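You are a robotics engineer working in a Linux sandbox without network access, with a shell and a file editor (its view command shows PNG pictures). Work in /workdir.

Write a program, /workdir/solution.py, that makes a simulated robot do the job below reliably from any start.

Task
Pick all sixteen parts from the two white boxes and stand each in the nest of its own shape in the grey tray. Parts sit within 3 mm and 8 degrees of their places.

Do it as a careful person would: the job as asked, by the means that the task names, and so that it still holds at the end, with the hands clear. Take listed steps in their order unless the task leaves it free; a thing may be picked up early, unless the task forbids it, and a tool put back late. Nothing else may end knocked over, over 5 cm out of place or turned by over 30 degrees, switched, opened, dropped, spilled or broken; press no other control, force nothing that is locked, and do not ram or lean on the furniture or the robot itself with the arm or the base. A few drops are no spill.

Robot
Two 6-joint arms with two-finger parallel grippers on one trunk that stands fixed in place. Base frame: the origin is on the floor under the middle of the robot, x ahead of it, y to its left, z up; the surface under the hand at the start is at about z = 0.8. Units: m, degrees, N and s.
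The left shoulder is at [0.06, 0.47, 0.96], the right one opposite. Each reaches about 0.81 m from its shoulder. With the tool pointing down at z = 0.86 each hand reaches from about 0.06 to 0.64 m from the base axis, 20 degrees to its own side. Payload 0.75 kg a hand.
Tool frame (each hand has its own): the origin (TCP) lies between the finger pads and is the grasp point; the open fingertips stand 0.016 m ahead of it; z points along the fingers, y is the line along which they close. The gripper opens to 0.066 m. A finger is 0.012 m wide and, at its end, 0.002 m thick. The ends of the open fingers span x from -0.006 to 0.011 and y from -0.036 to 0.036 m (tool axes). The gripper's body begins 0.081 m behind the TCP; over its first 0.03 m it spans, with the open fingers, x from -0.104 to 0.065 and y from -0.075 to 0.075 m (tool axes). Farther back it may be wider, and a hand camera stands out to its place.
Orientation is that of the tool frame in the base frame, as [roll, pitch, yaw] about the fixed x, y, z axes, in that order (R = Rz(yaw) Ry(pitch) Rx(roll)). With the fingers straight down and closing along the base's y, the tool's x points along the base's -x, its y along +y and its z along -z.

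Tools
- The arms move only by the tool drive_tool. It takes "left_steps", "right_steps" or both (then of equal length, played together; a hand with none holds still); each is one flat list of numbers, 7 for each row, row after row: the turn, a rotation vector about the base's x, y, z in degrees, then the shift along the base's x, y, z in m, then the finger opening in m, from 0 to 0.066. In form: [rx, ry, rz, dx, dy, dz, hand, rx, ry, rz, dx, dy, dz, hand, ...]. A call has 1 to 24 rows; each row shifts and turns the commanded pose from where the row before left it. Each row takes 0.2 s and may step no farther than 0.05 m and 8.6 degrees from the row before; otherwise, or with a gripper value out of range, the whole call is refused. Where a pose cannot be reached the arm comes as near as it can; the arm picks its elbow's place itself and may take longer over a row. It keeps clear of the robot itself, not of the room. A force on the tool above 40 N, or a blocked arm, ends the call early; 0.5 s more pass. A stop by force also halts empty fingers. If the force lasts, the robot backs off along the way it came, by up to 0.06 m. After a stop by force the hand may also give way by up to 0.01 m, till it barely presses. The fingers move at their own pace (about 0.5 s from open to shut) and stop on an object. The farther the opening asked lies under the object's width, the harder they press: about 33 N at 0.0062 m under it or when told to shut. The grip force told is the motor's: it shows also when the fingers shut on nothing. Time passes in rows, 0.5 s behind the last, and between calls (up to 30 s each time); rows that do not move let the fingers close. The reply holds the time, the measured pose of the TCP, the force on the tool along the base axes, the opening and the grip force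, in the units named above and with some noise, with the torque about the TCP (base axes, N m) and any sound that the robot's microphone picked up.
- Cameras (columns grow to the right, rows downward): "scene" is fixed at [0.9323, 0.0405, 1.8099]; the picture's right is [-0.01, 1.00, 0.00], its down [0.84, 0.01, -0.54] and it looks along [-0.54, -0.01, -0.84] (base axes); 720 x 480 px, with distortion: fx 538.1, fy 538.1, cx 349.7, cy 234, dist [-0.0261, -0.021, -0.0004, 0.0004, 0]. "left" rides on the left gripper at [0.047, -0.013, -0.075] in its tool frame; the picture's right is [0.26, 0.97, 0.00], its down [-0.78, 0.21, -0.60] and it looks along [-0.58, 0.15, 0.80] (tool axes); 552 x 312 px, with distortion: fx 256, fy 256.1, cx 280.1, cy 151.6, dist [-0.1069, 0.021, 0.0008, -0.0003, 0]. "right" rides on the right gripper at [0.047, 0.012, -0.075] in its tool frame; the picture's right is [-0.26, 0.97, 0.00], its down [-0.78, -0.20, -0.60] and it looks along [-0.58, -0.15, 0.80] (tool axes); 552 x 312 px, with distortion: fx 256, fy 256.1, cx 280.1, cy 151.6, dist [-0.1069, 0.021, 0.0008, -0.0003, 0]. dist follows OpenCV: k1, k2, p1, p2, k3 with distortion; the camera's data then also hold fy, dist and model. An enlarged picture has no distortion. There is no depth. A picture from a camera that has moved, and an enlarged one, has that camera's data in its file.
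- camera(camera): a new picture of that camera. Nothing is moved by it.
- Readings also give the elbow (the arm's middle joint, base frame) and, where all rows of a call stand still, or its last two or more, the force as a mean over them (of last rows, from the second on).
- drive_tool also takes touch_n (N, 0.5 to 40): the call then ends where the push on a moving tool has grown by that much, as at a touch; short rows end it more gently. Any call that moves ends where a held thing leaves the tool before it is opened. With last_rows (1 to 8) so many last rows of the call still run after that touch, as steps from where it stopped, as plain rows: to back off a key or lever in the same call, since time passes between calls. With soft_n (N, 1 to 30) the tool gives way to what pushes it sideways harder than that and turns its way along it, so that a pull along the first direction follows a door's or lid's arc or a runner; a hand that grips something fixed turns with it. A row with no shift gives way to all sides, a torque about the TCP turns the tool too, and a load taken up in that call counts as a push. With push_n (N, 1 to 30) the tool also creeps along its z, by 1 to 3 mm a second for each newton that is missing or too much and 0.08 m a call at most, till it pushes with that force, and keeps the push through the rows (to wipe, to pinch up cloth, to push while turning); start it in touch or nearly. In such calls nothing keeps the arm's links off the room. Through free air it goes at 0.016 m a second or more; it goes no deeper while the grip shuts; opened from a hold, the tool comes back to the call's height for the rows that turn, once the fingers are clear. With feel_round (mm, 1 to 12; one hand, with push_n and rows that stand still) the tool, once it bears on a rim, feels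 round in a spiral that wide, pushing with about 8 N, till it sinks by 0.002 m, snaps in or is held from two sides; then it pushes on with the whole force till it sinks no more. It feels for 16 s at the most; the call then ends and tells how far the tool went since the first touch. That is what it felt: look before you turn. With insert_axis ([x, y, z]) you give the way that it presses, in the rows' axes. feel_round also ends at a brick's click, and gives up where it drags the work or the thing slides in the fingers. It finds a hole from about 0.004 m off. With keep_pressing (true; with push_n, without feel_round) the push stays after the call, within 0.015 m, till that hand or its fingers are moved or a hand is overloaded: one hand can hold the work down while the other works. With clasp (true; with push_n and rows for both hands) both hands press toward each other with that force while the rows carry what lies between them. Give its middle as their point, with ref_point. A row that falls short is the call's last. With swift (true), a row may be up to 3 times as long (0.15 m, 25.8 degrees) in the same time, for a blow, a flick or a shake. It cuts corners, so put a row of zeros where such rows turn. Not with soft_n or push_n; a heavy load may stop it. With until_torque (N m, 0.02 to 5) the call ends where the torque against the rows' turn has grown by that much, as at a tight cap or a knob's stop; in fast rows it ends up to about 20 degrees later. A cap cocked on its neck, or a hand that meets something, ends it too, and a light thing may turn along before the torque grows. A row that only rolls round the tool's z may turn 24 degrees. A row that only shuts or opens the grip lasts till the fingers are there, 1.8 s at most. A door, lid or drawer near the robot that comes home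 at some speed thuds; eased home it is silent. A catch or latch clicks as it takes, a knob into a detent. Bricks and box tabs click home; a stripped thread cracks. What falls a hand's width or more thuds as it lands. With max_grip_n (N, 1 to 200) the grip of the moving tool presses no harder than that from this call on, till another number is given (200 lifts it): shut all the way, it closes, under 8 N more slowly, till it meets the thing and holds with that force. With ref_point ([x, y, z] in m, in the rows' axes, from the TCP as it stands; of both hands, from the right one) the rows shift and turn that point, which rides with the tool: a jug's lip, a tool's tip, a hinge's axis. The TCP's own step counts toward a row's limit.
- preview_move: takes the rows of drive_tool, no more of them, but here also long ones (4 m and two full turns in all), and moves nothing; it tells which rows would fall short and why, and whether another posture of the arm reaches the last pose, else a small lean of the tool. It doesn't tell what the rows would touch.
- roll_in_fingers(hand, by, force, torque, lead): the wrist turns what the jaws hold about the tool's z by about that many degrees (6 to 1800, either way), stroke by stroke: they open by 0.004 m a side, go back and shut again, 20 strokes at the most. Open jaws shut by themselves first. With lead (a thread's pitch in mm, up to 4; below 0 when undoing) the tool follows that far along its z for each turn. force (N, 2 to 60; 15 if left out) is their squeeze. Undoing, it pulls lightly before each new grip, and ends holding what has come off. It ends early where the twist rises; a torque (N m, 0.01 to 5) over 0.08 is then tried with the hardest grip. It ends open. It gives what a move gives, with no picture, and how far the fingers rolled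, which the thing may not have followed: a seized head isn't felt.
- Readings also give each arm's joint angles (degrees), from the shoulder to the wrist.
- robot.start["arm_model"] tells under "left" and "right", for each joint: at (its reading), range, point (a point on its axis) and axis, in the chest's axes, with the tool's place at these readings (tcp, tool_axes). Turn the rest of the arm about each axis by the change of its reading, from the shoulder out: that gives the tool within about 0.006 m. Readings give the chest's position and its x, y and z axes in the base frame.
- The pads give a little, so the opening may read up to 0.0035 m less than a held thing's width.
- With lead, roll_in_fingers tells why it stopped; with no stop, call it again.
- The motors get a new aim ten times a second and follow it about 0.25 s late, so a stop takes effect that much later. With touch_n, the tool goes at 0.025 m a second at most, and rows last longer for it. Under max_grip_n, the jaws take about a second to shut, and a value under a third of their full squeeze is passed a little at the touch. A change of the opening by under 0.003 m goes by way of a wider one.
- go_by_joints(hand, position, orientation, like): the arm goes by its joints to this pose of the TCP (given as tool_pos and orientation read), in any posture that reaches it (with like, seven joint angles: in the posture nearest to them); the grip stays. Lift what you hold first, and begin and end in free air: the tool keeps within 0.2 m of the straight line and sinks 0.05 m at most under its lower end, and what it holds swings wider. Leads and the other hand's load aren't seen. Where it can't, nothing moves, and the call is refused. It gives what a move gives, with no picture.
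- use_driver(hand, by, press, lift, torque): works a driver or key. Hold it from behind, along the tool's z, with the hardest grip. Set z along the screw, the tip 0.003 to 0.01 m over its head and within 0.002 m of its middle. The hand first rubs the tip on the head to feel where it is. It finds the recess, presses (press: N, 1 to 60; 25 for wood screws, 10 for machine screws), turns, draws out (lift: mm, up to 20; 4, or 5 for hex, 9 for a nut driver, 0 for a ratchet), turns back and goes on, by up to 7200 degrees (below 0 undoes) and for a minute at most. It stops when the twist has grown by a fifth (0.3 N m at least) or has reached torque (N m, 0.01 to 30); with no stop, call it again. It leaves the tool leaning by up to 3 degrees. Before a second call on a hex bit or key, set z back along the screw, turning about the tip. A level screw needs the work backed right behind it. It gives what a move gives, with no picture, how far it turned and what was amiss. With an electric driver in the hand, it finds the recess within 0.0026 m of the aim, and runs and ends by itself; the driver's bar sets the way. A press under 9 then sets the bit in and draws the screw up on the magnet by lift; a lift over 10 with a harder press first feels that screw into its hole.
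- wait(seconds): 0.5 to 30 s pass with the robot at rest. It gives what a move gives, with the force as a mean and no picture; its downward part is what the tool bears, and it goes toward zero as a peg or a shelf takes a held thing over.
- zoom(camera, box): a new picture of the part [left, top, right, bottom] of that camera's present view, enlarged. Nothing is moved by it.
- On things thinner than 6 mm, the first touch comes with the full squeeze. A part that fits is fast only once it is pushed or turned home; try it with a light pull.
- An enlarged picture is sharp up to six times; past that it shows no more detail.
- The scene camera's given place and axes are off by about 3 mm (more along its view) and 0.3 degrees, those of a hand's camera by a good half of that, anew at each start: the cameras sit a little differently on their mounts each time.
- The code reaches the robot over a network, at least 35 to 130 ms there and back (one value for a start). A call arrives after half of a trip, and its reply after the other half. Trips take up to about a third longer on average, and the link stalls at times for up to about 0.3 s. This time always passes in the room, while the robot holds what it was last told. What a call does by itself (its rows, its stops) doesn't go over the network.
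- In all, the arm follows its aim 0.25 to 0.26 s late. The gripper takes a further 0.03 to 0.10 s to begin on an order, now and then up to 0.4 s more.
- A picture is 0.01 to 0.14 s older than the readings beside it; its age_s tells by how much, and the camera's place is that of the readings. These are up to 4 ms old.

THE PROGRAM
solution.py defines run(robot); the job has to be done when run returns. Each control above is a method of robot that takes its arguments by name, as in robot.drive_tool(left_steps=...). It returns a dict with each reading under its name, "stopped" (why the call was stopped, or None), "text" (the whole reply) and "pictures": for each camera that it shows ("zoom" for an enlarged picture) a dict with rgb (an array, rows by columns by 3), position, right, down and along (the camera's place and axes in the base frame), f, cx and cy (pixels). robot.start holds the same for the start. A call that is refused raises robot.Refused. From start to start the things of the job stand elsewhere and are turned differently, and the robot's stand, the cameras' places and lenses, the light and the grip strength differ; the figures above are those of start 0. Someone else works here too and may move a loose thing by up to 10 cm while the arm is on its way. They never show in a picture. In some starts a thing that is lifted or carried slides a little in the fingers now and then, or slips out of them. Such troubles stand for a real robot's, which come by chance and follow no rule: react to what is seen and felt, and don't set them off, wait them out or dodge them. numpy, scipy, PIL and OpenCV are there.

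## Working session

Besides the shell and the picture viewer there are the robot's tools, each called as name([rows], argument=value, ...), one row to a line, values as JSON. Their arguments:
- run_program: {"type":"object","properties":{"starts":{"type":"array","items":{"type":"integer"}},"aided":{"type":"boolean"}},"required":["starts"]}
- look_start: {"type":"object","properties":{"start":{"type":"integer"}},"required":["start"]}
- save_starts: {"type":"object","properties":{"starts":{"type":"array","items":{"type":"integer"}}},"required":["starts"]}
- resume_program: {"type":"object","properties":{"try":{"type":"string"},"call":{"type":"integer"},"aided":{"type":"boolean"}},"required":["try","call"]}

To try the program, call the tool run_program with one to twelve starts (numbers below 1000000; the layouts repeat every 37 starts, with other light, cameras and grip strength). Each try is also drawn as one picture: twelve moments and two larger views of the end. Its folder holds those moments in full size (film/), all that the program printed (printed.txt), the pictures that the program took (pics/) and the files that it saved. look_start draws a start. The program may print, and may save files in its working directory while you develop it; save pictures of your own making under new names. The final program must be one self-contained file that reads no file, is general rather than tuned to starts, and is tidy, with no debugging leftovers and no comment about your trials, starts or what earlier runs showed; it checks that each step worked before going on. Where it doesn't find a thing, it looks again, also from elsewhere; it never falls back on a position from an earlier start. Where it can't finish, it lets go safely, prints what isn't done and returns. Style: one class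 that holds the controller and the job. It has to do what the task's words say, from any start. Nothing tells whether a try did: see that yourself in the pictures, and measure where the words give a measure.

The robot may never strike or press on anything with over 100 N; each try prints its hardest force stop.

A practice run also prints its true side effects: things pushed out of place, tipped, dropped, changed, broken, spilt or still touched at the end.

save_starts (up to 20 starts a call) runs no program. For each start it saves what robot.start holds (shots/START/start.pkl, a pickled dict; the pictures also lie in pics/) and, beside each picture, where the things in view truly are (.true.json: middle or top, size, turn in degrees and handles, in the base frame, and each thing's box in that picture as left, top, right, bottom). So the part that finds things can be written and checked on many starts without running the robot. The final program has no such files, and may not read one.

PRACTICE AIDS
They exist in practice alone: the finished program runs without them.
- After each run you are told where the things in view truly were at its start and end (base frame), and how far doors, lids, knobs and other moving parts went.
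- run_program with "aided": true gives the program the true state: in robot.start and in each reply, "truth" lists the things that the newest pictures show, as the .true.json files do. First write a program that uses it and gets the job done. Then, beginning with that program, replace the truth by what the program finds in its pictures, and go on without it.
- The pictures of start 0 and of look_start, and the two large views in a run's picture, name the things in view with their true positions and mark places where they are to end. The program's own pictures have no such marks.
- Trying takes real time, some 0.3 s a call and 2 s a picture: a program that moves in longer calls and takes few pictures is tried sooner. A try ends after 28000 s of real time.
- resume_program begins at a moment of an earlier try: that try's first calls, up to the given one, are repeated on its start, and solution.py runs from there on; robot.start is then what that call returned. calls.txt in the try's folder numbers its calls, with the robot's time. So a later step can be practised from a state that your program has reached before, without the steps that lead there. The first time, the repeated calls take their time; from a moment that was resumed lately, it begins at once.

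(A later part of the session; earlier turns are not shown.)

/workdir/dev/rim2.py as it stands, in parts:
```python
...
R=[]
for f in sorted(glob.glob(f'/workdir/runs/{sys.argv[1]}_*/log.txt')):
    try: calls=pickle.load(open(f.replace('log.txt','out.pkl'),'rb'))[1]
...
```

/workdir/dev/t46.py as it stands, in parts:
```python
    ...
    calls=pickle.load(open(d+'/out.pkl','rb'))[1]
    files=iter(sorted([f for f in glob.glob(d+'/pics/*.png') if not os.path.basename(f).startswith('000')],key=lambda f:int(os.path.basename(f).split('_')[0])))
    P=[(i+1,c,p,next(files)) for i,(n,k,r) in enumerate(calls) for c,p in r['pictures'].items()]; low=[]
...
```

run_program(starts=[1005,2029,2034,1998,2005,2008,2011,2016,2023,2026,2027,2030])

```text
start 1005: the program ran to its end; ended at 777 s after 531 calls; force stops 0; side effects: none; picture: runs/033_start1005/film.png
truly, at the start (base frame, m): grey nest tray middle [0.436, -0.084, 0.811], turned -85.0 degrees; hex spacer middle [0.445, -0.593, 0.818], turned -66.0 degrees; hex spacer middle [0.447, 0.376, 0.818], turned 161.0 degrees; hex spacer middle [0.388, 0.213, 0.822], turned -55.0 degrees; round billet middle [0.286, -0.119, 0.819], turned -16.0 degrees; round billet middle [0.272, 0.197, 0.819], turned 146.0 degrees; guide pin middle [0.477, 0.171, 0.825], turned 136.0 degrees; guide pin middle [0.501, 0.133, 0.825], turned 36.0 degrees; square block middle [0.431, -0.338, 0.824], turned 156.0 degrees; square block middle [0.315, -0.591, 0.82], turned 110.0 degrees; corner stop middle [0.385, 0.287, 0.822], turned -73.0 degrees; corner stop middle [0.345, -0.469, 0.822], turned 176.0 degrees; clamp wedge middle [0.44, 0.237, 0.822], turned 119.0 degrees; clamp wedge middle [0.288, -0.26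, 0.818], turned 1.0 degrees; feed cam middle [0.416, -0.527, 0.818], turned 70.0 degrees; feed cam middle [0.439, -0.397, 0.822], turned -25.0 degrees
truly, at the end (base frame, m): grey nest tray middle [0.436, -0.084, 0.811], turned -85.0 degrees; hex spacer middle [0.382, -0.116, 0.826], turned -26.0 degrees; hex spacer middle [0.427, 0.027, 0.826], turned 125.0 degrees; hex spacer middle [0.491, -0.08, 0.826], turned -175.0 degrees; round billet middle [0.436, -0.085, 0.827], turned -59.0 degrees; round billet middle [0.369, 0.05, 0.827], turned 116.0 degrees; guide pin middle [0.432, -0.028, 0.829], turned 122.0 degrees; guide pin middle [0.386, -0.172, 0.829], turned 71.0 degrees; square block middle [0.444, -0.196, 0.828], turned -175.0 degrees; square block middle [0.44, -0.14, 0.828], turned -175.0 degrees; corner stop middle [0.394, -0.231, 0.826], turned -86.0 degrees; corner stop middle [0.493, -0.139, 0.826], turned -175.0 degrees; clamp wedge middle [0.372, -0.005, 0.826], turned 94.0 degrees; clamp wedge middle [0.488, -0.025, 0.826], turned -176.0 degrees; feed cam middle [0.487, 0.033, 0.826], turned -85.0 degrees; feed cam middle [0.501, -0.196, 0.826], turned -175.0 degrees
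Looking again, because the round billet is not in the fingers.
Looking again, because the hex spacer is not where it was seen.
All sixteen parts stand in their nests.

start 2029: the program ran to its end; ended at 824 s after 565 calls; force stops 0; side effects: none; picture: runs/033_start2029/film.png
truly, at the start (base frame, m): grey nest tray middle [0.531, -0.09, 0.811], turned -90.0 degrees; hex spacer middle [0.376, -0.439, 0.818], turned 115.0 degrees; hex spacer middle [0.394, 0.115, 0.818], turned 176.0 degrees; hex spacer middle [0.391, 0.058, 0.818], turned -57.0 degrees; round billet middle [0.388, 0.316, 0.819], turned 107.0 degrees; round billet middle [0.564, 0.148, 0.823], turned -104.0 degrees; guide pin middle [0.626, 0.224, 0.821], turned 159.0 degrees; guide pin middle [0.484, 0.11, 0.821], turned -55.0 degrees; square block middle [0.584, -0.552, 0.82], turned -23.0 degrees; square block middle [0.573, -0.323, 0.824], turned -32.0 degrees; corner stop middle [0.537, 0.383, 0.818], turned 153.0 degrees; corner stop middle [0.515, -0.591, 0.818], turned -59.0 degrees; clamp wedge middle [0.591, 0.374, 0.818], turned 72.0 degrees; clamp wedge middle [0.428, -0.334, 0.822], turned -179.0 degrees; feed cam middle [0.403, -0.206, 0.818], turned 151.0 degrees; feed cam middle [0.567, -0.481, 0.822], turned 161.0 degrees
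truly, at the end (base frame, m): grey nest tray middle [0.531, -0.09, 0.811], turned -90.0 degrees; hex spacer middle [0.475, -0.118, 0.826], turned 151.0 degrees; hex spacer middle [0.588, -0.09, 0.826], turned -180.0 degrees; hex spacer middle [0.532, 0.022, 0.826], turned -60.0 degrees; round billet middle [0.476, 0.051, 0.827], turned 64.0 degrees; round billet middle [0.531, -0.089, 0.827], turned -88.0 degrees; guide pin middle [0.532, -0.033, 0.829], turned 98.0 degrees; guide pin middle [0.476, -0.174, 0.829], turned -112.0 degrees; square block middle [0.531, -0.201, 0.828], turned 0.0 degrees; square block middle [0.532, -0.146, 0.828], turned -90.0 degrees; corner stop middle [0.586, -0.148, 0.826], turned -180.0 degrees; corner stop middle [0.478, -0.232, 0.826], turned -90.0 degrees; clamp wedge middle [0.587, -0.034, 0.826], turned -180.0 degrees; clamp wedge middle [0.474, -0.006, 0.826], turned 90.0 degrees; feed cam middle [0.588, -0.206, 0.826], turned 180.0 degrees; feed cam middle [0.592, 0.022, 0.826], turned -90.0 degrees
Looking again, because the hex spacer is not in the fingers.
All sixteen parts stand in their nests.

start 2034: the program ran to its end; ended at 806 s after 545 calls; force stops 0; side effects: none; picture: runs/033_start2034/film.png
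truly, at the start (base frame, m): grey nest tray middle [0.497, -0.052, 0.811], turned -85.0 degrees; hex spacer middle [0.381, -0.284, 0.818], turned 156.0 degrees; hex spacer middle [0.582, 0.206, 0.822], turned 87.0 degrees; hex spacer middle [0.491, 0.264, 0.822], turned 67.0 degrees; round billet middle [0.374, 0.349, 0.819], turned 88.0 degrees; round billet middle [0.428, 0.448, 0.819], turned 144.0 degrees; guide pin middle [0.597, 0.467, 0.821], turned 4.0 degrees; guide pin middle [0.491, 0.156, 0.821], turned -57.0 degrees; square block middle [0.558, -0.367, 0.824], turned -159.0 degrees; square block middle [0.48, -0.371, 0.824], turned -3.0 degrees; corner stop middle [0.498, 0.451, 0.818], turned 45.0 degrees; corner stop middle [0.547, -0.513, 0.818], turned 168.0 degrees; clamp wedge middle [0.38, 0.23, 0.818], turned 72.0 degrees; clamp wedge middle [0.417, -0.541, 0.818], turned 35.0 degrees; feed cam middle [0.574, -0.411, 0.822], turned 4.0 degrees; feed cam middle [0.678, -0.291, 0.818], turned -38.0 degrees
truly, at the end (base frame, m): grey nest tray middle [0.497, -0.052, 0.811], turned -85.0 degrees; hex spacer middle [0.444, -0.085, 0.826], turned -145.0 degrees; hex spacer middle [0.553, -0.048, 0.826], turned 5.0 degrees; hex spacer middle [0.487, 0.06, 0.826], turned 65.0 degrees; round billet middle [0.497, -0.052, 0.827], turned 19.0 degrees; round billet middle [0.429, 0.082, 0.827], turned 104.0 degrees; guide pin middle [0.448, -0.14, 0.829], turned -155.0 degrees; guide pin middle [0.492, 0.004, 0.829], turned -7.0 degrees; square block middle [0.502, -0.108, 0.828], turned -85.0 degrees; square block middle [0.507, -0.163, 0.828], turned 5.0 degrees; corner stop middle [0.556, -0.105, 0.826], turned -175.0 degrees; corner stop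 middle [0.455, -0.199, 0.826], turned -85.0 degrees; clamp wedge middle [0.548, 0.007, 0.826], turned -175.0 degrees; clamp wedge middle [0.434, 0.028, 0.826], turned 95.0 degrees; feed cam middle [0.564, -0.164, 0.826], turned -175.0 degrees; feed cam middle [0.548, 0.065, 0.826], turned -89.0 degrees
Looking again, because the guide pin is not where it was seen.
All sixteen parts stand in their nests.

start 1998: the program ran to its end; ended at 714 s after 498 calls; force stops 0; side effects: none; picture: runs/033_start1998/film.png
truly, at the start (base frame, m): grey nest tray middle [0.41, -0.04, 0.811], turned -90.0 degrees; hex spacer middle [0.444, -0.432, 0.822], turned 63.0 degrees; hex spacer middle [0.501, 0.157, 0.818], turned 1.0 degrees; hex spacer middle [0.283, 0.022, 0.818], turned 132.0 degrees; round billet middle [0.322, 0.417, 0.819], turned -37.0 degrees; round billet middle [0.43, 0.215, 0.823], turned -26.0 degrees; guide pin middle [0.482, 0.302, 0.825], turned 102.0 degrees; guide pin middle [0.427, 0.428, 0.821], turned 121.0 degrees; square block middle [0.529, -0.355, 0.823], turned -111.0 degrees; square block middle [0.323, -0.404, 0.824], turned -173.0 degrees; corner stop middle [0.281, 0.14, 0.818], turned -83.0 degrees; corner stop middle [0.652, -0.226, 0.818], turned -17.0 degrees; clamp wedge middle [0.458, 0.479, 0.818], turned 130.0 degrees; clamp wedge middle [0.462, -0.354, 0.822], turned 64.0 degrees; feed cam middle [0.301, -0.539, 0.818], turned -80.0 degrees; feed cam middle [0.529, -0.491, 0.818], turned 86.0 degrees
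truly, at the end (base frame, m): grey nest tray middle [0.41, -0.04, 0.811], turned -90.0 degrees; hex spacer middle [0.353, -0.068, 0.826], turned 150.0 degrees; hex spacer middle [0.466, -0.04, 0.826], turned -120.0 degrees; hex spacer middle [0.409, 0.072, 0.826], turned 120.0 degrees; round billet middle [0.41, -0.039, 0.827], turned -58.0 degrees; round billet middle [0.353, 0.1, 0.827], turned -39.0 degrees; guide pin middle [0.354, -0.125, 0.829], turned 85.0 degrees; guide pin middle [0.41, 0.016, 0.829], turned 83.0 degrees; square block middle [0.41, -0.095, 0.828], turned 0.0 degrees; square block middle [0.41, -0.152, 0.828], turned -180.0 degrees; corner stop middle [0.464, -0.098, 0.826], turned -180.0 degrees; corner stop middle [0.357, -0.183, 0.826], turned -90.0 degrees; clamp wedge middle [0.353, 0.044, 0.826], turned 89.0 degrees; clamp wedge middle [0.466, 0.015, 0.826], turned -180.0 degrees; feed cam middle [0.465, -0.157, 0.826], turned -180.0 degrees; feed cam middle [0.471, 0.071, 0.826], turned -90.0 degrees
Looking again, because the feed cam is not where it was seen.
All sixteen parts stand in their nests.

start 2005: the program ran to its end; ended at 707 s after 498 calls; force stops 0; side effects: none; picture: runs/033_start2005/film.png
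truly, at the start (base frame, m): grey nest tray middle [0.468, -0.058, 0.811], turned -92.0 degrees; hex spacer middle [0.541, -0.401, 0.822], turned 28.0 degrees; hex spacer middle [0.393, 0.432, 0.818], turned -57.0 degrees; hex spacer middle [0.324, 0.274, 0.818], turned 27.0 degrees; round billet middle [0.456, 0.337, 0.823], turned -167.0 degrees; round billet middle [0.559, 0.434, 0.819], turned 103.0 degrees; guide pin middle [0.346, 0.179, 0.821], turned -84.0 degrees; guide pin middle [0.342, 0.082, 0.821], turned 21.0 degrees; square block middle [0.627, -0.285, 0.82], turned -1.0 degrees; square block middle [0.332, -0.489, 0.82], turned -96.0 degrees; corner stop middle [0.518, 0.335, 0.822], turned 39.0 degrees; corner stop middle [0.395, -0.419, 0.822], turned 176.0 degrees; clamp wedge middle [0.516, 0.275, 0.822], turned 90.0 degrees; clamp wedge middle [0.397, -0.299, 0.822], turned 23.0 degrees; feed cam middle [0.331, -0.178, 0.818], turned -106.0 degrees; feed cam middle [0.33, -0.323, 0.818], turned 25.0 degrees
truly, at the end (base frame, m): grey nest tray middle [0.468, -0.058, 0.811], turned -92.0 degrees; hex spacer middle [0.411, -0.084, 0.826], turned 148.0 degrees; hex spacer middle [0.523, -0.061, 0.826], turned 179.0 degrees; hex spacer middle [0.472, 0.054, 0.826], turned -3.0 degrees; round billet middle [0.469, -0.058, 0.827], turned -137.0 degrees; round billet middle [0.417, 0.083, 0.827], turned 54.0 degrees; guide pin middle [0.47, -0.003, 0.829], turned -119.0 degrees; guide pin middle [0.408, -0.14, 0.829], turned 0.0 degrees; square block middle [0.466, -0.114, 0.828], turned 88.0 degrees; square block middle [0.464, -0.17, 0.828], turned -92.0 degrees; corner stop middle [0.519, -0.119, 0.826], turned 178.0 degrees; corner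 stop middle [0.409, -0.199, 0.826], turned -92.0 degrees; clamp wedge middle [0.414, 0.027, 0.826], turned 88.0 degrees; clamp wedge middle [0.526, -0.006, 0.826], turned 178.0 degrees; feed cam middle [0.519, -0.177, 0.826], turned 179.0 degrees; feed cam middle [0.533, 0.051, 0.826], turned -96.0 degrees
Looking again, because the left arm was stopped (stopped in row 8 (left hand): the held thing left the tool; the commanded pose is now the measured one).
Looking again, because the hex spacer is not where it was seen.
All sixteen parts stand in their nests.

start 2008: the program ran to its end; ended at 728 s after 499 calls; force stops 0; side effects: none; picture: runs/033_start2008/film.png
truly, at the start (base frame, m): grey nest tray middle [0.332, -0.157, 0.811], turned -86.0 degrees; hex spacer middle [0.224, -0.467, 0.818], turned 113.0 degrees; hex spacer middle [0.359, 0.206, 0.822], turned 8.0 degrees; hex spacer middle [0.302, 0.382, 0.818], turned 29.0 degrees; round billet middle [0.252, 0.324, 0.819], turned 124.0 degrees; round billet middle [0.44, 0.125, 0.823], turned -29.0 degrees; guide pin middle [0.447, 0.259, 0.825], turned 47.0 degrees; guide pin middle [0.435, 0.21, 0.825], turned 149.0 degrees; square block middle [0.376, -0.611, 0.82], turned 132.0 degrees; square block middle [0.427, -0.418, 0.824], turned -121.0 degrees; corner stop middle [0.366, 0.114, 0.822], turned 173.0 degrees; corner stop middle [0.326, -0.503, 0.822], turned 60.0 degrees; clamp wedge middle [0.447, 0.316, 0.818], turned 154.0 degrees; clamp wedge middle [0.466, -0.599, 0.818], turned 146.0 degrees; feed cam middle [0.602, -0.388, 0.818], turned 57.0 degrees; feed cam middle [0.578, -0.31, 0.818], turned 31.0 degrees
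truly, at the end (base frame, m): grey nest tray middle [0.332, -0.157, 0.811], turned -86.0 degrees; hex spacer middle [0.324, -0.046, 0.826], turned -176.0 degrees; hex spacer middle [0.278, -0.189, 0.826], turned -26.0 degrees; hex spacer middle [0.387, -0.153, 0.826], turned -116.0 degrees; round billet middle [0.267, -0.02, 0.827], turned 92.0 degrees; round billet middle [0.332, -0.157, 0.827], turned -158.0 degrees; guide pin middle [0.281, -0.245, 0.829], turned -50.0 degrees; guide pin middle [0.329, -0.101, 0.829], turned 109.0 degrees; square block middle [0.341, -0.268, 0.828], turned -176.0 degrees; square block middle [0.336, -0.213, 0.828], turned -176.0 degrees; corner stop middle [0.288, -0.303, 0.826], turned -86.0 degrees; corner stop middle [0.39, -0.212, 0.826], turned -176.0 degrees; clamp wedge middle [0.271, -0.077, 0.826], turned 93.0 degrees; clamp wedge middle [0.385, -0.099, 0.826], turned -175.0 degrees; feed cam middle [0.396, -0.269, 0.826], turned -176.0 degrees; feed cam middle [0.385, -0.04, 0.826], turned -86.0 degrees
All sixteen parts stand in their nests.

start 2011: the program ran to its end; ended at 846 s after 577 calls; force stops 0; side effects: none; picture: runs/033_start2011/film.png
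truly, at the start (base frame, m): grey nest tray middle [0.449, -0.048, 0.811], turned -89.0 degrees; hex spacer middle [0.708, -0.265, 0.818], turned -39.0 degrees; hex spacer middle [0.45, 0.31, 0.822], turned -99.0 degrees; hex spacer middle [0.501, 0.176, 0.822], turned 8.0 degrees; round billet middle [0.55, 0.228, 0.823], turned 10.0 degrees; round billet middle [0.394, 0.406, 0.819], turned 55.0 degrees; guide pin middle [0.464, 0.458, 0.821], turned -81.0 degrees; guide pin middle [0.341, 0.337, 0.821], turned -45.0 degrees; square block middle [0.632, -0.226, 0.82], turned 47.0 degrees; square block middle [0.479, -0.294, 0.824], turned 152.0 degrees; corner stop middle [0.55, 0.43, 0.818], turned -138.0 degrees; corner stop middle [0.459, -0.358, 0.822], turned 37.0 degrees; clamp wedge middle [0.523, 0.311, 0.822], turned -164.0 degrees; clamp wedge middle [0.384, -0.345, 0.822], turned 137.0 degrees; feed cam middle [0.316, -0.247, 0.818], turned 50.0 degrees; feed cam middle [0.457, -0.515, 0.818], turned -68.0 degrees
truly, at the end (base frame, m): grey nest tray middle [0.449, -0.048, 0.811], turned -89.0 degrees; hex spacer middle [0.506, -0.048, 0.826], turned 61.0 degrees; hex spacer middle [0.448, 0.065, 0.826], turned -120.0 degrees; hex spacer middle [0.394, -0.077, 0.826], turned 90.0 degrees; round billet middle [0.45, -0.049, 0.827], turned -25.0 degrees; round billet middle [0.391, 0.092, 0.827], turned 51.0 degrees; guide pin middle [0.449, 0.009, 0.829], turned -118.0 degrees; guide pin middle [0.394, -0.132, 0.829], turned -164.0 degrees; square block middle [0.449, -0.105, 0.828], turned 91.0 degrees; square block middle [0.451, -0.16, 0.828], turned 91.0 degrees; corner stop middle [0.504, -0.106, 0.826], turned -179.0 degrees; corner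 stop middle [0.397, -0.191, 0.826], turned -90.0 degrees; clamp wedge middle [0.392, 0.035, 0.826], turned 90.0 degrees; clamp wedge middle [0.506, 0.008, 0.826], turned -179.0 degrees; feed cam middle [0.509, 0.064, 0.826], turned -90.0 degrees; feed cam middle [0.506, -0.164, 0.826], turned -180.0 degrees
Looking again, because the round billet is not where it was seen.
Looking again, because the round billet is not seen in the fingers.
Looking again, because the round billet is not in the fingers.
Looking again, because the pusher head is not seen standing in its nest.
All sixteen parts stand in their nests.

start 2016: the program ran to its end; ended at 695 s after 456 calls; force stops 0; side effects: none; picture: runs/033_start2016/film.png
truly, at the start (base frame, m): grey nest tray middle [0.417, -0.102, 0.811], turned -85.0 degrees; hex spacer middle [0.466, -0.443, 0.822], turned -43.0 degrees; hex spacer middle [0.38, 0.425, 0.818], turned 145.0 degrees; hex spacer middle [0.272, 0.102, 0.818], turned 82.0 degrees; round billet middle [0.426, 0.18, 0.823], turned 95.0 degrees; round billet middle [0.413, 0.292, 0.823], turned 151.0 degrees; guide pin middle [0.318, 0.315, 0.825], turned -151.0 degrees; guide pin middle [0.325, 0.24, 0.825], turned 57.0 degrees; square block middle [0.558, -0.31, 0.82], turned 103.0 degrees; square block middle [0.655, -0.363, 0.82], turned -145.0 degrees; corner stop middle [0.509, 0.389, 0.818], turned -143.0 degrees; corner stop middle [0.398, -0.469, 0.822], turned -98.0 degrees; clamp wedge middle [0.34, 0.182, 0.822], turned 81.0 degrees; clamp wedge middle [0.513, -0.526, 0.818], turned -61.0 degrees; feed cam middle [0.448, -0.347, 0.822], turned 145.0 degrees; feed cam middle [0.454, -0.545, 0.818], turned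 -110.0 degrees
truly, at the end (base frame, m): grey nest tray middle [0.417, -0.102, 0.811], turned -85.0 degrees; hex spacer middle [0.362, -0.135, 0.826], turned -25.0 degrees; hex spacer middle [0.472, -0.097, 0.826], turned 5.0 degrees; hex spacer middle [0.407, 0.009, 0.826], turned 64.0 degrees; round billet middle [0.349, 0.033, 0.827], turned 83.0 degrees; round billet middle [0.417, -0.103, 0.827], turned 126.0 degrees; guide pin middle [0.367, -0.191, 0.829], turned 153.0 degrees; guide pin middle [0.413, -0.047, 0.829], turned 8.0 degrees; square block middle [0.426, -0.214, 0.828], turned 5.0 degrees; square block middle [0.421, -0.158, 0.828], turned 5.0 degrees; corner stop middle [0.475, -0.155, 0.826], turned -175.0 degrees; corner stop middle [0.375, -0.248, 0.826], turned -86.0 degrees; clamp wedge middle [0.353, -0.023, 0.826], turned 95.0 degrees; clamp wedge middle [0.468, -0.043, 0.826], turned -175.0 degrees; feed cam middle [0.481, -0.214, 0.826], turned -175.0 degrees; feed cam middle [0.468, 0.015, 0.826], turned -86.0 degrees
All sixteen parts stand in their nests.

start 2023: the program ran to its end; ended at 659 s after 492 calls; force stops 0; side effects: none; picture: runs/033_start2023/film.png
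truly, at the start (base frame, m): grey nest tray middle [0.434, 0.016, 0.811], turned -89.0 degrees; hex spacer middle [0.322, -0.22, 0.818], turned -94.0 degrees; hex spacer middle [0.533, 0.313, 0.822], turned 17.0 degrees; hex spacer middle [0.332, 0.478, 0.818], turned -48.0 degrees; round billet middle [0.466, 0.482, 0.819], turned -87.0 degrees; round billet middle [0.387, 0.273, 0.823], turned 7.0 degrees; guide pin middle [0.329, 0.245, 0.821], turned -132.0 degrees; guide pin middle [0.401, 0.33, 0.825], turned 54.0 degrees; square block middle [0.608, -0.189, 0.82], turned -145.0 degrees; square block middle [0.539, -0.374, 0.824], turned 139.0 degrees; corner stop middle [0.332, 0.398, 0.818], turned 153.0 degrees; corner stop middle [0.358, -0.456, 0.818], turned 3.0 degrees; clamp wedge middle [0.437, 0.403, 0.822], turned -48.0 degrees; clamp wedge middle [0.386, -0.228, 0.822], turned -128.0 degrees; feed cam middle [0.445, -0.506, 0.818], turned -141.0 degrees; feed cam middle [0.411, -0.367, 0.822], turned -17.0 degrees
truly, at the end (base frame, m): grey nest tray middle [0.434, 0.016, 0.811], turned -89.0 degrees; hex spacer middle [0.379, -0.012, 0.826], turned -89.0 degrees; hex spacer middle [0.49, 0.018, 0.826], turned 1.0 degrees; hex spacer middle [0.432, 0.128, 0.826], turned -119.0 degrees; round billet middle [0.376, 0.155, 0.827], turned -143.0 degrees; round billet middle [0.434, 0.017, 0.827], turned -44.0 degrees; guide pin middle [0.38, -0.069, 0.829], turned -145.0 degrees; guide pin middle [0.433, 0.073, 0.829], turned 27.0 degrees; square block middle [0.435, -0.04, 0.828], turned -88.0 degrees; square block middle [0.436, -0.096, 0.828], turned 92.0 degrees; corner stop middle [0.489, -0.042, 0.826], turned -179.0 degrees; corner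 stop middle [0.383, -0.127, 0.826], turned -89.0 degrees; clamp wedge middle [0.376, 0.1, 0.826], turned 90.0 degrees; clamp wedge middle [0.49, 0.073, 0.826], turned -179.0 degrees; feed cam middle [0.492, -0.099, 0.826], turned -178.0 degrees; feed cam middle [0.493, 0.129, 0.826], turned -88.0 degrees
All sixteen parts stand in their nests.

start 2026: the program ran to its end; ended at 629 s after 463 calls; force stops 0; side effects: none; picture: runs/033_start2026/film.png
truly, at the start (base frame, m): grey nest tray middle [0.38, 0.024, 0.811], turned -88.0 degrees; hex spacer middle [0.232, -0.24, 0.818], turned -157.0 degrees; hex spacer middle [0.225, 0.386, 0.818], turned 105.0 degrees; hex spacer middle [0.338, 0.25, 0.822], turned 39.0 degrees; round billet middle [0.299, 0.481, 0.819], turned 135.0 degrees; round billet middle [0.433, 0.375, 0.823], turned 156.0 degrees; guide pin middle [0.344, 0.34, 0.825], turned 157.0 degrees; guide pin middle [0.43, 0.484, 0.821], turned 176.0 degrees; square block middle [0.472, -0.423, 0.82], turned -132.0 degrees; square block middle [0.249, -0.029, 0.82], turned 95.0 degrees; corner stop middle [0.438, 0.253, 0.822], turned -25.0 degrees; corner stop middle [0.394, -0.489, 0.818], turned 139.0 degrees; clamp wedge middle [0.238, 0.132, 0.818], turned -149.0 degrees; clamp wedge middle [0.298, -0.472, 0.818], turned 137.0 degrees; feed cam middle [0.29, -0.261, 0.822], turned 11.0 degrees; feed cam middle [0.251, -0.142, 0.818], turned -180.0 degrees
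truly, at the end (base frame, m): grey nest tray middle [0.38, 0.024, 0.811], turned -88.0 degrees; hex spacer middle [0.436, 0.027, 0.826], turned -117.0 degrees; hex spacer middle [0.375, 0.136, 0.826], turned 62.0 degrees; hex spacer middle [0.325, -0.006, 0.826], turned 32.0 degrees; round billet middle [0.319, 0.161, 0.827], turned 66.0 degrees; round billet middle [0.38, 0.024, 0.827], turned 106.0 degrees; guide pin middle [0.328, -0.062, 0.829], turned 112.0 degrees; guide pin middle [0.379, 0.08, 0.829], turned 113.0 degrees; square block middle [0.385, -0.089, 0.828], turned -87.0 degrees; square block middle [0.382, -0.031, 0.828], turned 93.0 degrees; corner stop middle [0.437, -0.033, 0.826], turned -178.0 degrees; corner stop middle [0.333, -0.121, 0.826], turned -88.0 degrees; clamp wedge middle [0.32, 0.105, 0.826], turned 93.0 degrees; clamp wedge middle [0.434, 0.081, 0.826], turned -177.0 degrees; feed cam middle [0.437, 0.138, 0.826], turned -88.0 degrees; feed cam middle [0.441, -0.09, 0.826], turned -177.0 degrees
All sixteen parts stand in their nests.

start 2027: the program ran to its end; ended at 784 s after 559 calls; force stops 0; side effects: none; picture: runs/033_start2027/film.png
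truly, at the start (base frame, m): grey nest tray middle [0.46, -0.04, 0.811], turned -90.0 degrees; hex spacer middle [0.397, -0.505, 0.818], turned 168.0 degrees; hex spacer middle [0.376, 0.279, 0.822], turned -27.0 degrees; hex spacer middle [0.33, 0.121, 0.818], turned -138.0 degrees; round billet middle [0.554, 0.428, 0.819], turned -113.0 degrees; round billet middle [0.523, 0.319, 0.823], turned -106.0 degrees; guide pin middle [0.342, 0.039, 0.821], turned -140.0 degrees; guide pin middle [0.329, 0.311, 0.821], turned -82.0 degrees; square block middle [0.491, -0.368, 0.824], turned -76.0 degrees; square block middle [0.337, -0.224, 0.82], turned -22.0 degrees; corner stop middle [0.508, 0.195, 0.822], turned -112.0 degrees; corner stop middle [0.461, -0.297, 0.822], turned -131.0 degrees; clamp wedge middle [0.43, 0.328, 0.822], turned -148.0 degrees; clamp wedge middle [0.619, -0.211, 0.818], turned 145.0 degrees; feed cam middle [0.474, -0.483, 0.818], turned 172.0 degrees; feed cam middle [0.336, -0.134, 0.818], turned -102.0 degrees
truly, at the end (base frame, m): grey nest tray middle [0.46, -0.04, 0.811], turned -90.0 degrees; hex spacer middle [0.515, -0.04, 0.826], turned -120.0 degrees; hex spacer middle [0.405, -0.068, 0.826], turned 30.0 degrees; hex spacer middle [0.46, 0.072, 0.826], turned -120.0 degrees; round billet middle [0.405, 0.1, 0.827], turned -152.0 degrees; round billet middle [0.459, -0.04, 0.827], turned -144.0 degrees; guide pin middle [0.403, -0.125, 0.829], turned -158.0 degrees; guide pin middle [0.46, 0.016, 0.829], turned -98.0 degrees; square block middle [0.46, -0.152, 0.828], turned -90.0 degrees; square block middle [0.46, -0.095, 0.828], turned -91.0 degrees; corner stop middle [0.513, -0.098, 0.826], turned -180.0 degrees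; corner stop middle [0.406, -0.183, 0.826], turned -90.0 degrees; clamp wedge middle [0.404, 0.043, 0.826], turned 90.0 degrees; clamp wedge middle [0.516, 0.015, 0.826], turned 180.0 degrees; feed cam middle [0.52, 0.072, 0.826], turned -90.0 degrees; feed cam middle [0.516, -0.156, 0.826], turned -179.0 degrees
Looking again, because the hex spacer is not where it was seen.
All sixteen parts stand in their nests.

start 2030: the program ran to its end; ended at 838 s after 633 calls; force stops 0; side effects: none; picture: runs/033_start2030/film.png
truly, at the start (base frame, m): grey nest tray middle [0.46, -0.09, 0.811], turned -90.0 degrees; hex spacer middle [0.436, -0.41, 0.822], turned -134.0 degrees; hex spacer middle [0.484, 0.367, 0.818], turned -66.0 degrees; hex spacer middle [0.549, 0.179, 0.822], turned -84.0 degrees; round billet middle [0.331, 0.269, 0.819], turned -139.0 degrees; round billet middle [0.33, 0.148, 0.819], turned 57.0 degrees; guide pin middle [0.492, 0.229, 0.825], turned -163.0 degrees; guide pin middle [0.574, 0.053, 0.821], turned -33.0 degrees; square block middle [0.491, -0.441, 0.824], turned 175.0 degrees; square block middle [0.485, -0.389, 0.824], turned -40.0 degrees; corner stop middle [0.332, -0.113, 0.818], turned -147.0 degrees; corner stop middle [0.483, -0.605, 0.818], turned 79.0 degrees; clamp wedge middle [0.563, 0.235, 0.822], turned -26.0 degrees; clamp wedge middle [0.339, -0.445, 0.818], turned -36.0 degrees; feed cam middle [0.538, -0.317, 0.822], turned -24.0 degrees; feed cam middle [0.62, -0.357, 0.818], turned 139.0 degrees
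truly, at the end (base frame, m): grey nest tray middle [0.46, -0.09, 0.811], turned -90.0 degrees; hex spacer middle [0.404, -0.118, 0.826], turned -90.0 degrees; hex spacer middle [0.515, -0.09, 0.826], turned -119.0 degrees; hex spacer middle [0.46, 0.021, 0.826], turned -121.0 degrees; round billet middle [0.46, -0.09, 0.827], turned -94.0 degrees; round billet middle [0.404, 0.049, 0.827], turned 65.0 degrees; guide pin middle [0.46, -0.034, 0.829], turned 172.0 degrees; guide pin middle [0.404, -0.175, 0.829], turned -66.0 degrees; square block middle [0.46, -0.146, 0.828], turned -180.0 degrees; square block middle [0.461, -0.201, 0.828], turned -90.0 degrees; corner stop middle [0.514, -0.149, 0.826], turned -180.0 degrees; corner stop middle [0.406, -0.233, 0.826], turned -90.0 degrees; clamp wedge middle [0.517, -0.036, 0.826], turned 180.0 degrees; clamp wedge middle [0.404, -0.006, 0.826], turned 90.0 degrees; feed cam middle [0.521, 0.022, 0.826], turned -89.0 degrees; feed cam middle [0.516, -0.206, 0.826], turned -180.0 degrees
Looking again, because the guide pin is not seen standing in its nest.
Looking again, because the round billet did not go into its nest.
Looking again, because the round billet is not where it was seen.
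Looking again, because the right arm was stopped (stopped in row 8 (right hand): the held thing left the tool; the commanded pose is now the measured one).
All sixteen parts stand in their nests.
```

```bash
cd /workdir && cat > dev/ends.py <<'EOF'
"""ends.py NNN : the last enlarged picture of the tray of each try"""
import sys,glob,cv2,numpy as np,os
L=[]
for d in sorted(glob.glob(f'/workdir/runs/{sys.argv[1]}_*')):
    fs=sorted(glob.glob(d+'/pics/*.png'),key=lambda f:int(os.path.basename(f).split('_')[0]))
    i=max(k for k,f in enumerate(fs) if 'scene' in f); im=cv2.imread(fs[i+1]); im=cv2.resize(im,(520,340))
    cv2.putText(im,d.split('start')[1],(5,330),0,.8,(255,0,255),2); L.append(im)
L+=[L[0]*0]*(-len(L)%3)
cv2.imwrite('/workdir/view/ends.png',np.vstack([np.hstack(L[i:i+3]) for i in range(0,len(L),3)]))
EOF
python3 dev/ends.py 033; dev/S 033_start1005 380 600 140; dev/S 033_start2030 0 700 150 | grep -B1 -A2 FAIL;  dev/S 033_start2011 0 700 150 | grep -B1 -A2 FAIL
```

```text
[386 MOVE right corner stop [293.2 -4.5] nest 0 w 30 cost 0 0 lean [0, 0]
[405 MOVE right feed cam [ 415. -532.9] nest 15 w 25 cost 28 8 lean [30, 30]
[429 MOVE right pusher head [ 629.2 -366.9] nest None w 0 cost 12 8 lean [38, 38]
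[440 MOVE right pusher head [ 602.6 -336.7] nest 3 w 16 cost 12 6 lean [37, 38]
[487 SURVEY filled 15 guide 492,129 t0 s73 MISSING []
[487 MOVE left guide pin [492.2 129.4] nest None w 18 cost 2 2 lean [15, 15]
[502 MOVE right guide pin [323.7 -86.2] nest 1 w 18 cost 0 0 lean [0, 0]
[531 SURVEY filled 16 MISSING []
[282 MOVE left guide pin [570.3 52.2] nest 1 w 18 cost 10 10 lean [45, 45]
[305 FAIL insert the guide pin is not seen standing in its nest 
[323 SURVEY filled 12 hex s 480,367 t0 s94; feed 532,-322 t0 s91; round 327,269 t0 s90; clamp 559,235 t0 s88 MISSING []
[323 MOVE left round billet [327.3 268.8] nest 8 w 30 cost 7 15 lean [38, 37]
[401 FAIL insert the round billet did not go into its nest 
[412 FAIL see_part the round billet is not where it was seen 0
[430 SURVEY filled 12 feed 532,-322 t0 s92; hex s 480,367 t0 s92; clamp 559,235 t0 s89; round 469,154 t0 s91 MISSING []
[430 MOVE left round billet [469. 153.9] nest None w 30 cost 0 0 lean [0, 0]
--
[482 MOVE right hex spacer [336.4 -1.3] nest 13 w 22 cost 1 0 lean [15, 15]
[490 FAIL drive the right arm was stopped 8 the held thing left the tool
[509 SURVEY filled 13 hex s 335,-1 t0 s106; feed 532,-322 t0 s93; clamp 559,235 t0 s89 MISSING []
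[509 MOVE right hex spacer [335.1 -0.6] nest 13 w 22 cost 0 0 lean [15, 15]
[47 MOVE left round billet [393.3 409.3] nest 5 w 30 cost 0 0 lean [0, 0]
[49 FAIL see_part the round billet is not where it was seen 0
[67 SURVEY filled 0 round 548,231 t0 s100; round 431,483 t0 s96; feed 451,-515 t0 s96; clamp 522,314 t0 s95; clamp 382,-343 t0 s94; corne 549,437 t0 s
[67 MOVE left round billet [548.4 231.2] nest 5 w 30 cost 0 0 lean [0, 0]
[75 FAIL see_load the round billet is not seen in the fingers 0/39
[94 SURVEY filled 0 round 548,226 t0 s111; feed 451,-515 t0 s95; clamp 522,314 t0 s95; corne 549,437 t0 s94; clamp 382,-343 t0 s94; round 431,483 t0 s
[94 MOVE left round billet [430.9 482.9] nest 5 w 30 cost 0 0 lean [0, 0]
[102 FAIL see_load the round billet is not in the fingers 
[121 SURVEY filled 0 round 436,482 t0 s116; round 548,226 t0 s111; feed 451,-515 t0 s95; clamp 522,314 t0 s95; corne 549,437 t0 s94; clamp 382,-343 t0
[121 MOVE left clamp wedge [522. 314.4] nest 4 w 26 cost 0 0 lean [0, 0]
--
[544 MOVE right pusher head [ 568.4 -500.2] nest 3 w 36 cost 22 17 lean [30, 60]
[571 FAIL insert the pusher head is not seen standing in its nest 
[577 SURVEY filled 16 MISSING []
```

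View /workdir/view/ends.png

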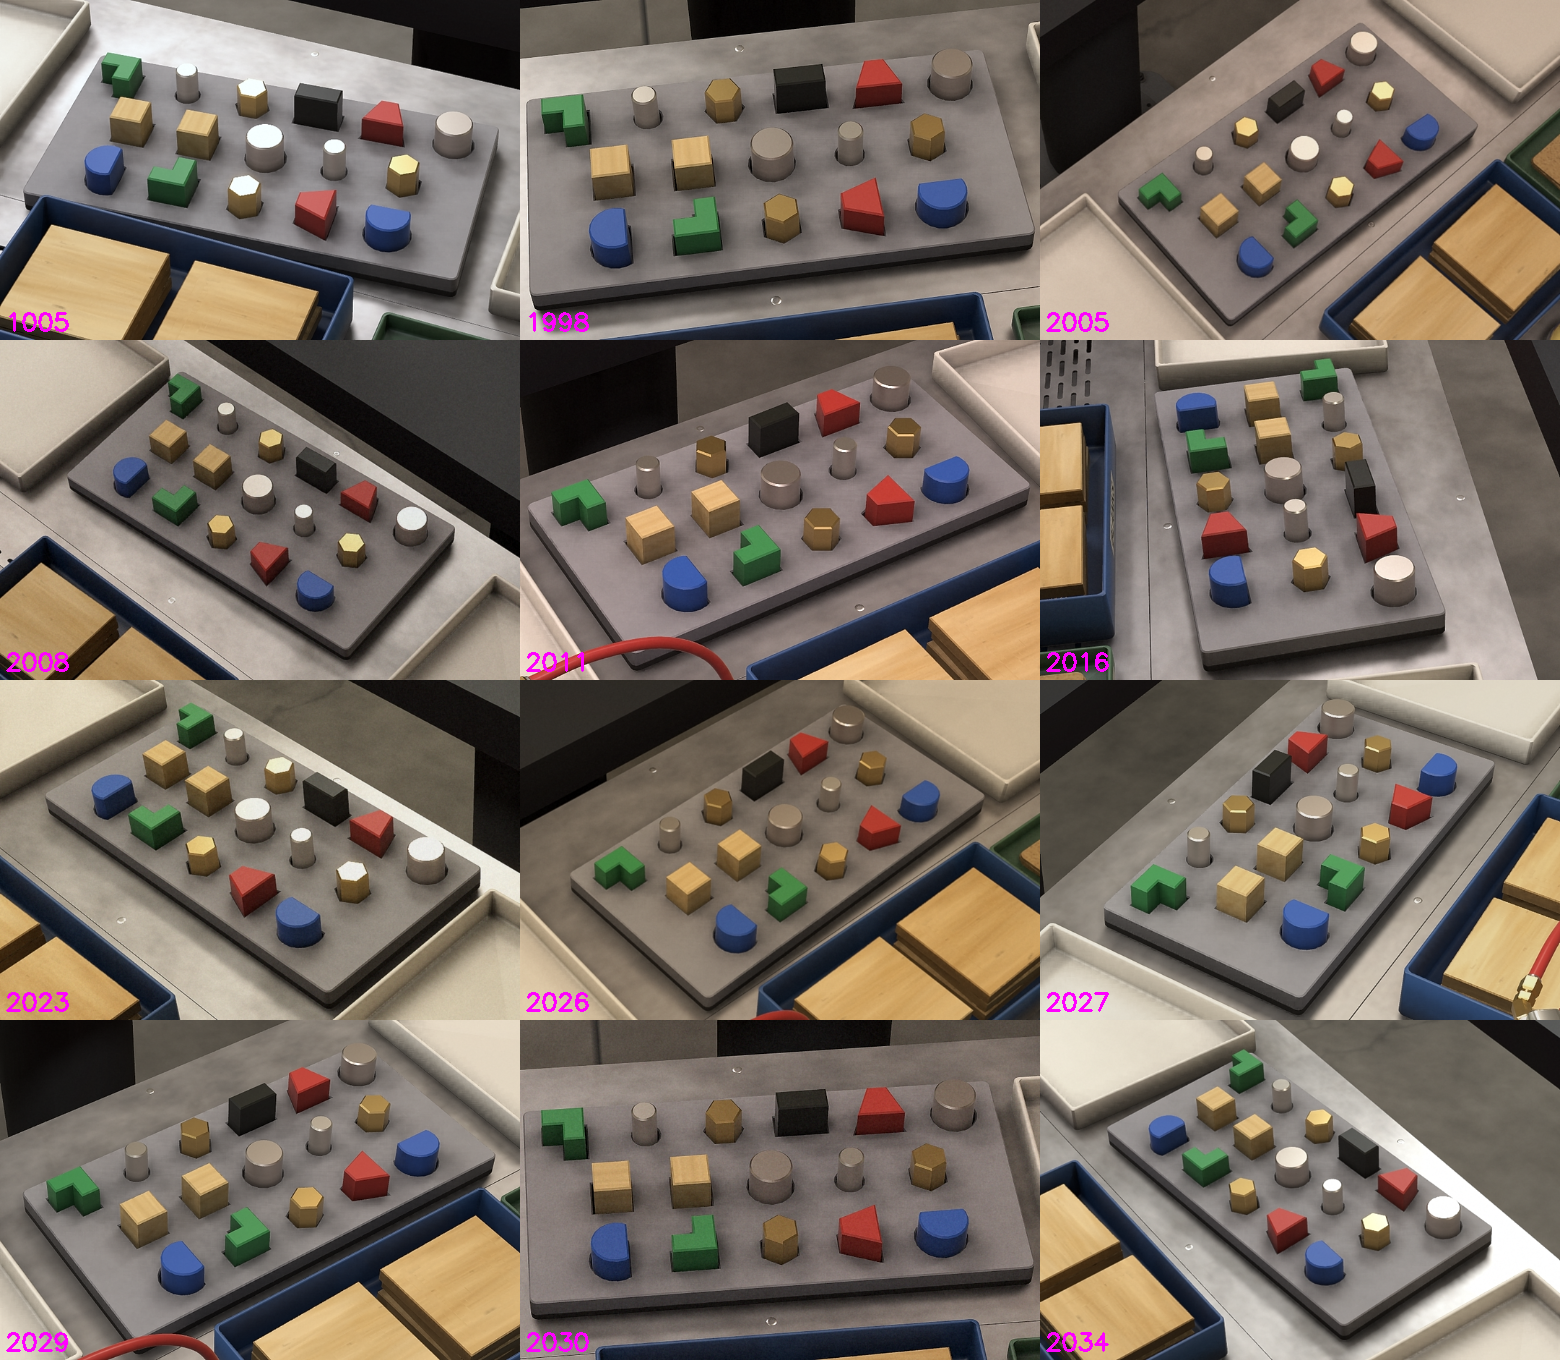

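```bash
cd /workdir && dev/L 033_start2030 323 412 | cut -c1-110 | awk 'NR<44 || NR>108'; echo; dev/L 033_start2011 67 76 | cut -c1-120 | tail -12;  dev/L 033_start2011 95 103 | cut -c1-120; grep -h "seated .* True" runs/033*/log.txt | python3 -c "
import sys,re,collections,numpy as np
D=collections.defaultdict(list)
for l in sys.stdin:
    m=re.search(r'seated \d+ (.*) True .*\[(.*)\]',l); D[m[1]].append([abs(float(x)) for x in m[2].split()])
for k,v in D.items(): v=np.array(v); print(k,len(v),np.percentile(np.hypot(v[:,0],v[:,1]),[50,99,100]).round(1),np.percentile(v[:,2],[50,99,100]).round(1))
"
```

```text
[323 SURVEY tray [456.9 -91.2] filled 12 hex s 480,367 t0 s94; feed 532,-322 t0 s91; round 327,269 t0 s90; cla
[323 MOVE left round billet [327.3 268.8] nest 8 w 30 cost 7.83 15.62 lean [38, 37] q5 [5, 125]
[324 travel [-2. 0.4 -3.2 0.3 0.4 0.1]
[325 part 59 [ 0.4 0.1 -0. -0. 0. -0. ]
[326 steer [-0.3 -0.5 -1.5 0.3 0.2 -0.1]
[327 part 73 [-0.2 0.1 0. -0. -0. 0. ]
[328 steer [ 0.3 0.7 -0.3 0.1 0.1 0.1]
[330 steer [-0.2 -0.1 -3.5 0.4 0.6 -0. ]
[331 load 87/77 [ 0.4 2.5 0. -4.1 0.9 -3.1] w 28.80
[333 travel [-1.2 -0.5 -9.9 1. 0.3 -0.1]
[334 load 73/75 [-0. 0.1 0. -0. 0.1 -0. ] w 28.80
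[334 tray 0 0 [0. 0. 0. 0.] miss [-1.6 0. 32.6 0.8 0.4 -0. ]
[335 steer [1.7 0.4 6.3 0.2 0. 0. ]
[336 load 70/73 [-0.1 0. -0. -0. -0.1 -0. ] w 28.80
[336 tray 1 1.00 [0. 0. 0. 0.] miss [ 1.7 0.7 10.3 0.3 0. -0. ]
[337 steer [ 0.8 1.4 -1.4 0.3 0. -0. ]
[338 load 64/67 [ 0. -0. 0. 0. 0.1 0. ] w 28.80
[338 tray 24 0.70 [-0.1 -1.3 0. 0. ] miss [ 0.9 2.9 2.5 0.2 -0. -0. ]
[339 steer [-1.1 1.2 -2.4 0.2 -0. -0.1]
[340 load 69/68 [-0. 0. -0. 0. -0.1 0. ] w 28.80
[340 tray 24 0.71 [ 0.7 -0. 0.1 0. ] miss [-1.8 1.5 1.6 0.3 -0. -0. ]
[341 steer [-0.1 -0.1 4.5 -0.1 0. 0.2]
[342 load 73/71 [-0.1 0. -0. -0. -0. -0. ] w 28.80
[342 tray 18 0.90 [-0.8 -0.2 0.1 0. ] miss [ 0.7 0.1 8.4 -0.1 0.1 0. ]
[343 steer [ 0.6 1.4 -1.4 0.1 -0. 0.1]
[344 load 74/70 [ 0. -0. 0. 0. 0. 0.] w 28.80
[344 tray 18 0.74 [0.3 0.1 0. 0. ] miss [ 0.4 1.4 2.5 0.1 -0.1 -0. ]
[345 steer [-0.7 0.5 -0.8 0.1 0.2 0. ]
[346 load 73/68 [ 0. 0. 0. 0. 0. -0.] w 28.80
[346 tray 22 0.82 [0.4 0.1 0. 0. ] miss [-1.2 0.4 3.1 0.1 0.2 0. ]
[347 steer [ 0.7 -0.8 4.9 0.1 -0.3 -0.1]
[348 load 69/71 [-0. 0. -0. -0. -0. -0.] w 28.80
[348 tray 23 0.89 [-0. -0.1 0.1 0. ] miss [ 0.9 -0.7 8.8 0.1 -0.3 -0. ]
[349 steer [ 0.8 -0.1 1.6 0.1 -0.2 0. ]
[350 load 69/70 [-0. 0. -0. 0. -0. 0.] w 28.80
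[350 tray 19 0.81 [-0.2 -0.3 0. 0. ] miss [ 1.1 0.3 5.5 0.1 -0.2 -0. ]
[351 steer [ 1. -0.1 0.7 -0.2 -0.2 -0.1]
[352 load 74/76 [ 0. -0. 0. 0. 0. -0.] w 28.80
[352 tray 13 0.90 [-0.4 0.1 0. 0. ] miss [ 1.5 -0.3 4.7 -0.2 -0.2 -0. ]
[353 steer [ 0. 0.1 -0.3 0.2 0.1 0.1]
[354 load 71/69 [-0. 0. -0. -0. 0. -0.] w 28.80
[354 tray 15 0.76 [-0.1 0.1 -0. 0. ] miss [0. 0.2 3.7 0.2 0.1 0. ]
[355 PRESS [-0.4 -2.2 0. -0.7 0. 0.1] F [-5.1, 6.7, 7.0]
[401 FAIL insert the round billet did not go into its nest 
[403 steer [-0. 0.5 0.9 0.1 -0. 0.2]
[406 travel [ 2.2 2.6 -3.3 0.4 -0. 0.3]
[407 load 69/69 [ 0.1 -0. 0. -0. -0. -0. ] w 28.80
[408 steer [-0.5 -0.6 -0.8 0.1 0.1 0. ]
[409 PRESS [ -3. 250.5 -19. -0.2 0.1 -75.8] F [2.1, -1.0, 4.5]
[411 steer [-1.6 0.7 -0.8 0. 0.3 -0.3]
[412 FAIL see_part the round billet is not where it was seen 0

[67 SURVEY tray [448.7 -46.2] filled 0 round 548,231 t0 s100; round 431,483 t0 s96; feed 451,-515 t0 s96; clamp 522,314 
[67 MOVE left round billet [548.4 231.2] nest 5 w 30 cost 0.00 0.00 lean [0, 0] q5 [11, 4]
[68 travel [ 0.1 0.3 -1.6 0. 0.2 0.1]
[69 part 74 [ 0.1 -1.1 0.2 -0. 0. 0. ]
[70 steer [ 1.5 0.8 0.4 -0. 0.1 0.2]
[71 part 76 [-0. 0.3 0.3 0. 0. -0. ]
[72 steer [ 0. 1. -1.8 0.1 0.3 0.2]
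[74 steer [-0.3 -0.5 -1.1 0.1 0.1 -0.3]
[75 FAIL see_load the round billet is not seen in the fingers 0/39
[95 travel [-0.7 1.1 0.4 -0.1 0.1 0.1]
[96 part 82 [-1.7 -3. -0.2 -0. -0. -0. ]
[97 steer [ 0.2 -0.7 -0. 0. 0.3 0. ]
[98 part 81 [ 0.2 0.4 0. -0. 0. -0. ]
[99 steer [0.7 0.1 0.4 0. 0.2 0.1]
[101 steer [ 1.2 -0.5 -0.2 -0.1 -0.2 -0.1]
[102 FAIL see_load the round billet is not in the fingers 
round billet 68 [0.7 1.3 1.3] [ 2.2 10.1 10.4]
hex spacer 100 [0.7 1.3 1.4] [0.5 1.8 2.3]
corner stop 70 [0.7 1.3 1.4] [0.2 0.9 1.5]
square block 70 [0.7 1.7 2.4] [0.4 0.9 1. ]
clamp wedge 67 [0.7 2.2 3.1] [0.3 1.2 1.2]
feed cam 64 [0.7 1.8 2.2] [0.7 4.9 5.2]
guide pin 66 [0.7 1.1 1.1] [2.3 7.2 8.5]
pusher head 34 [0.5 1.2 1.2] [0.4 1.7 1.9]
```

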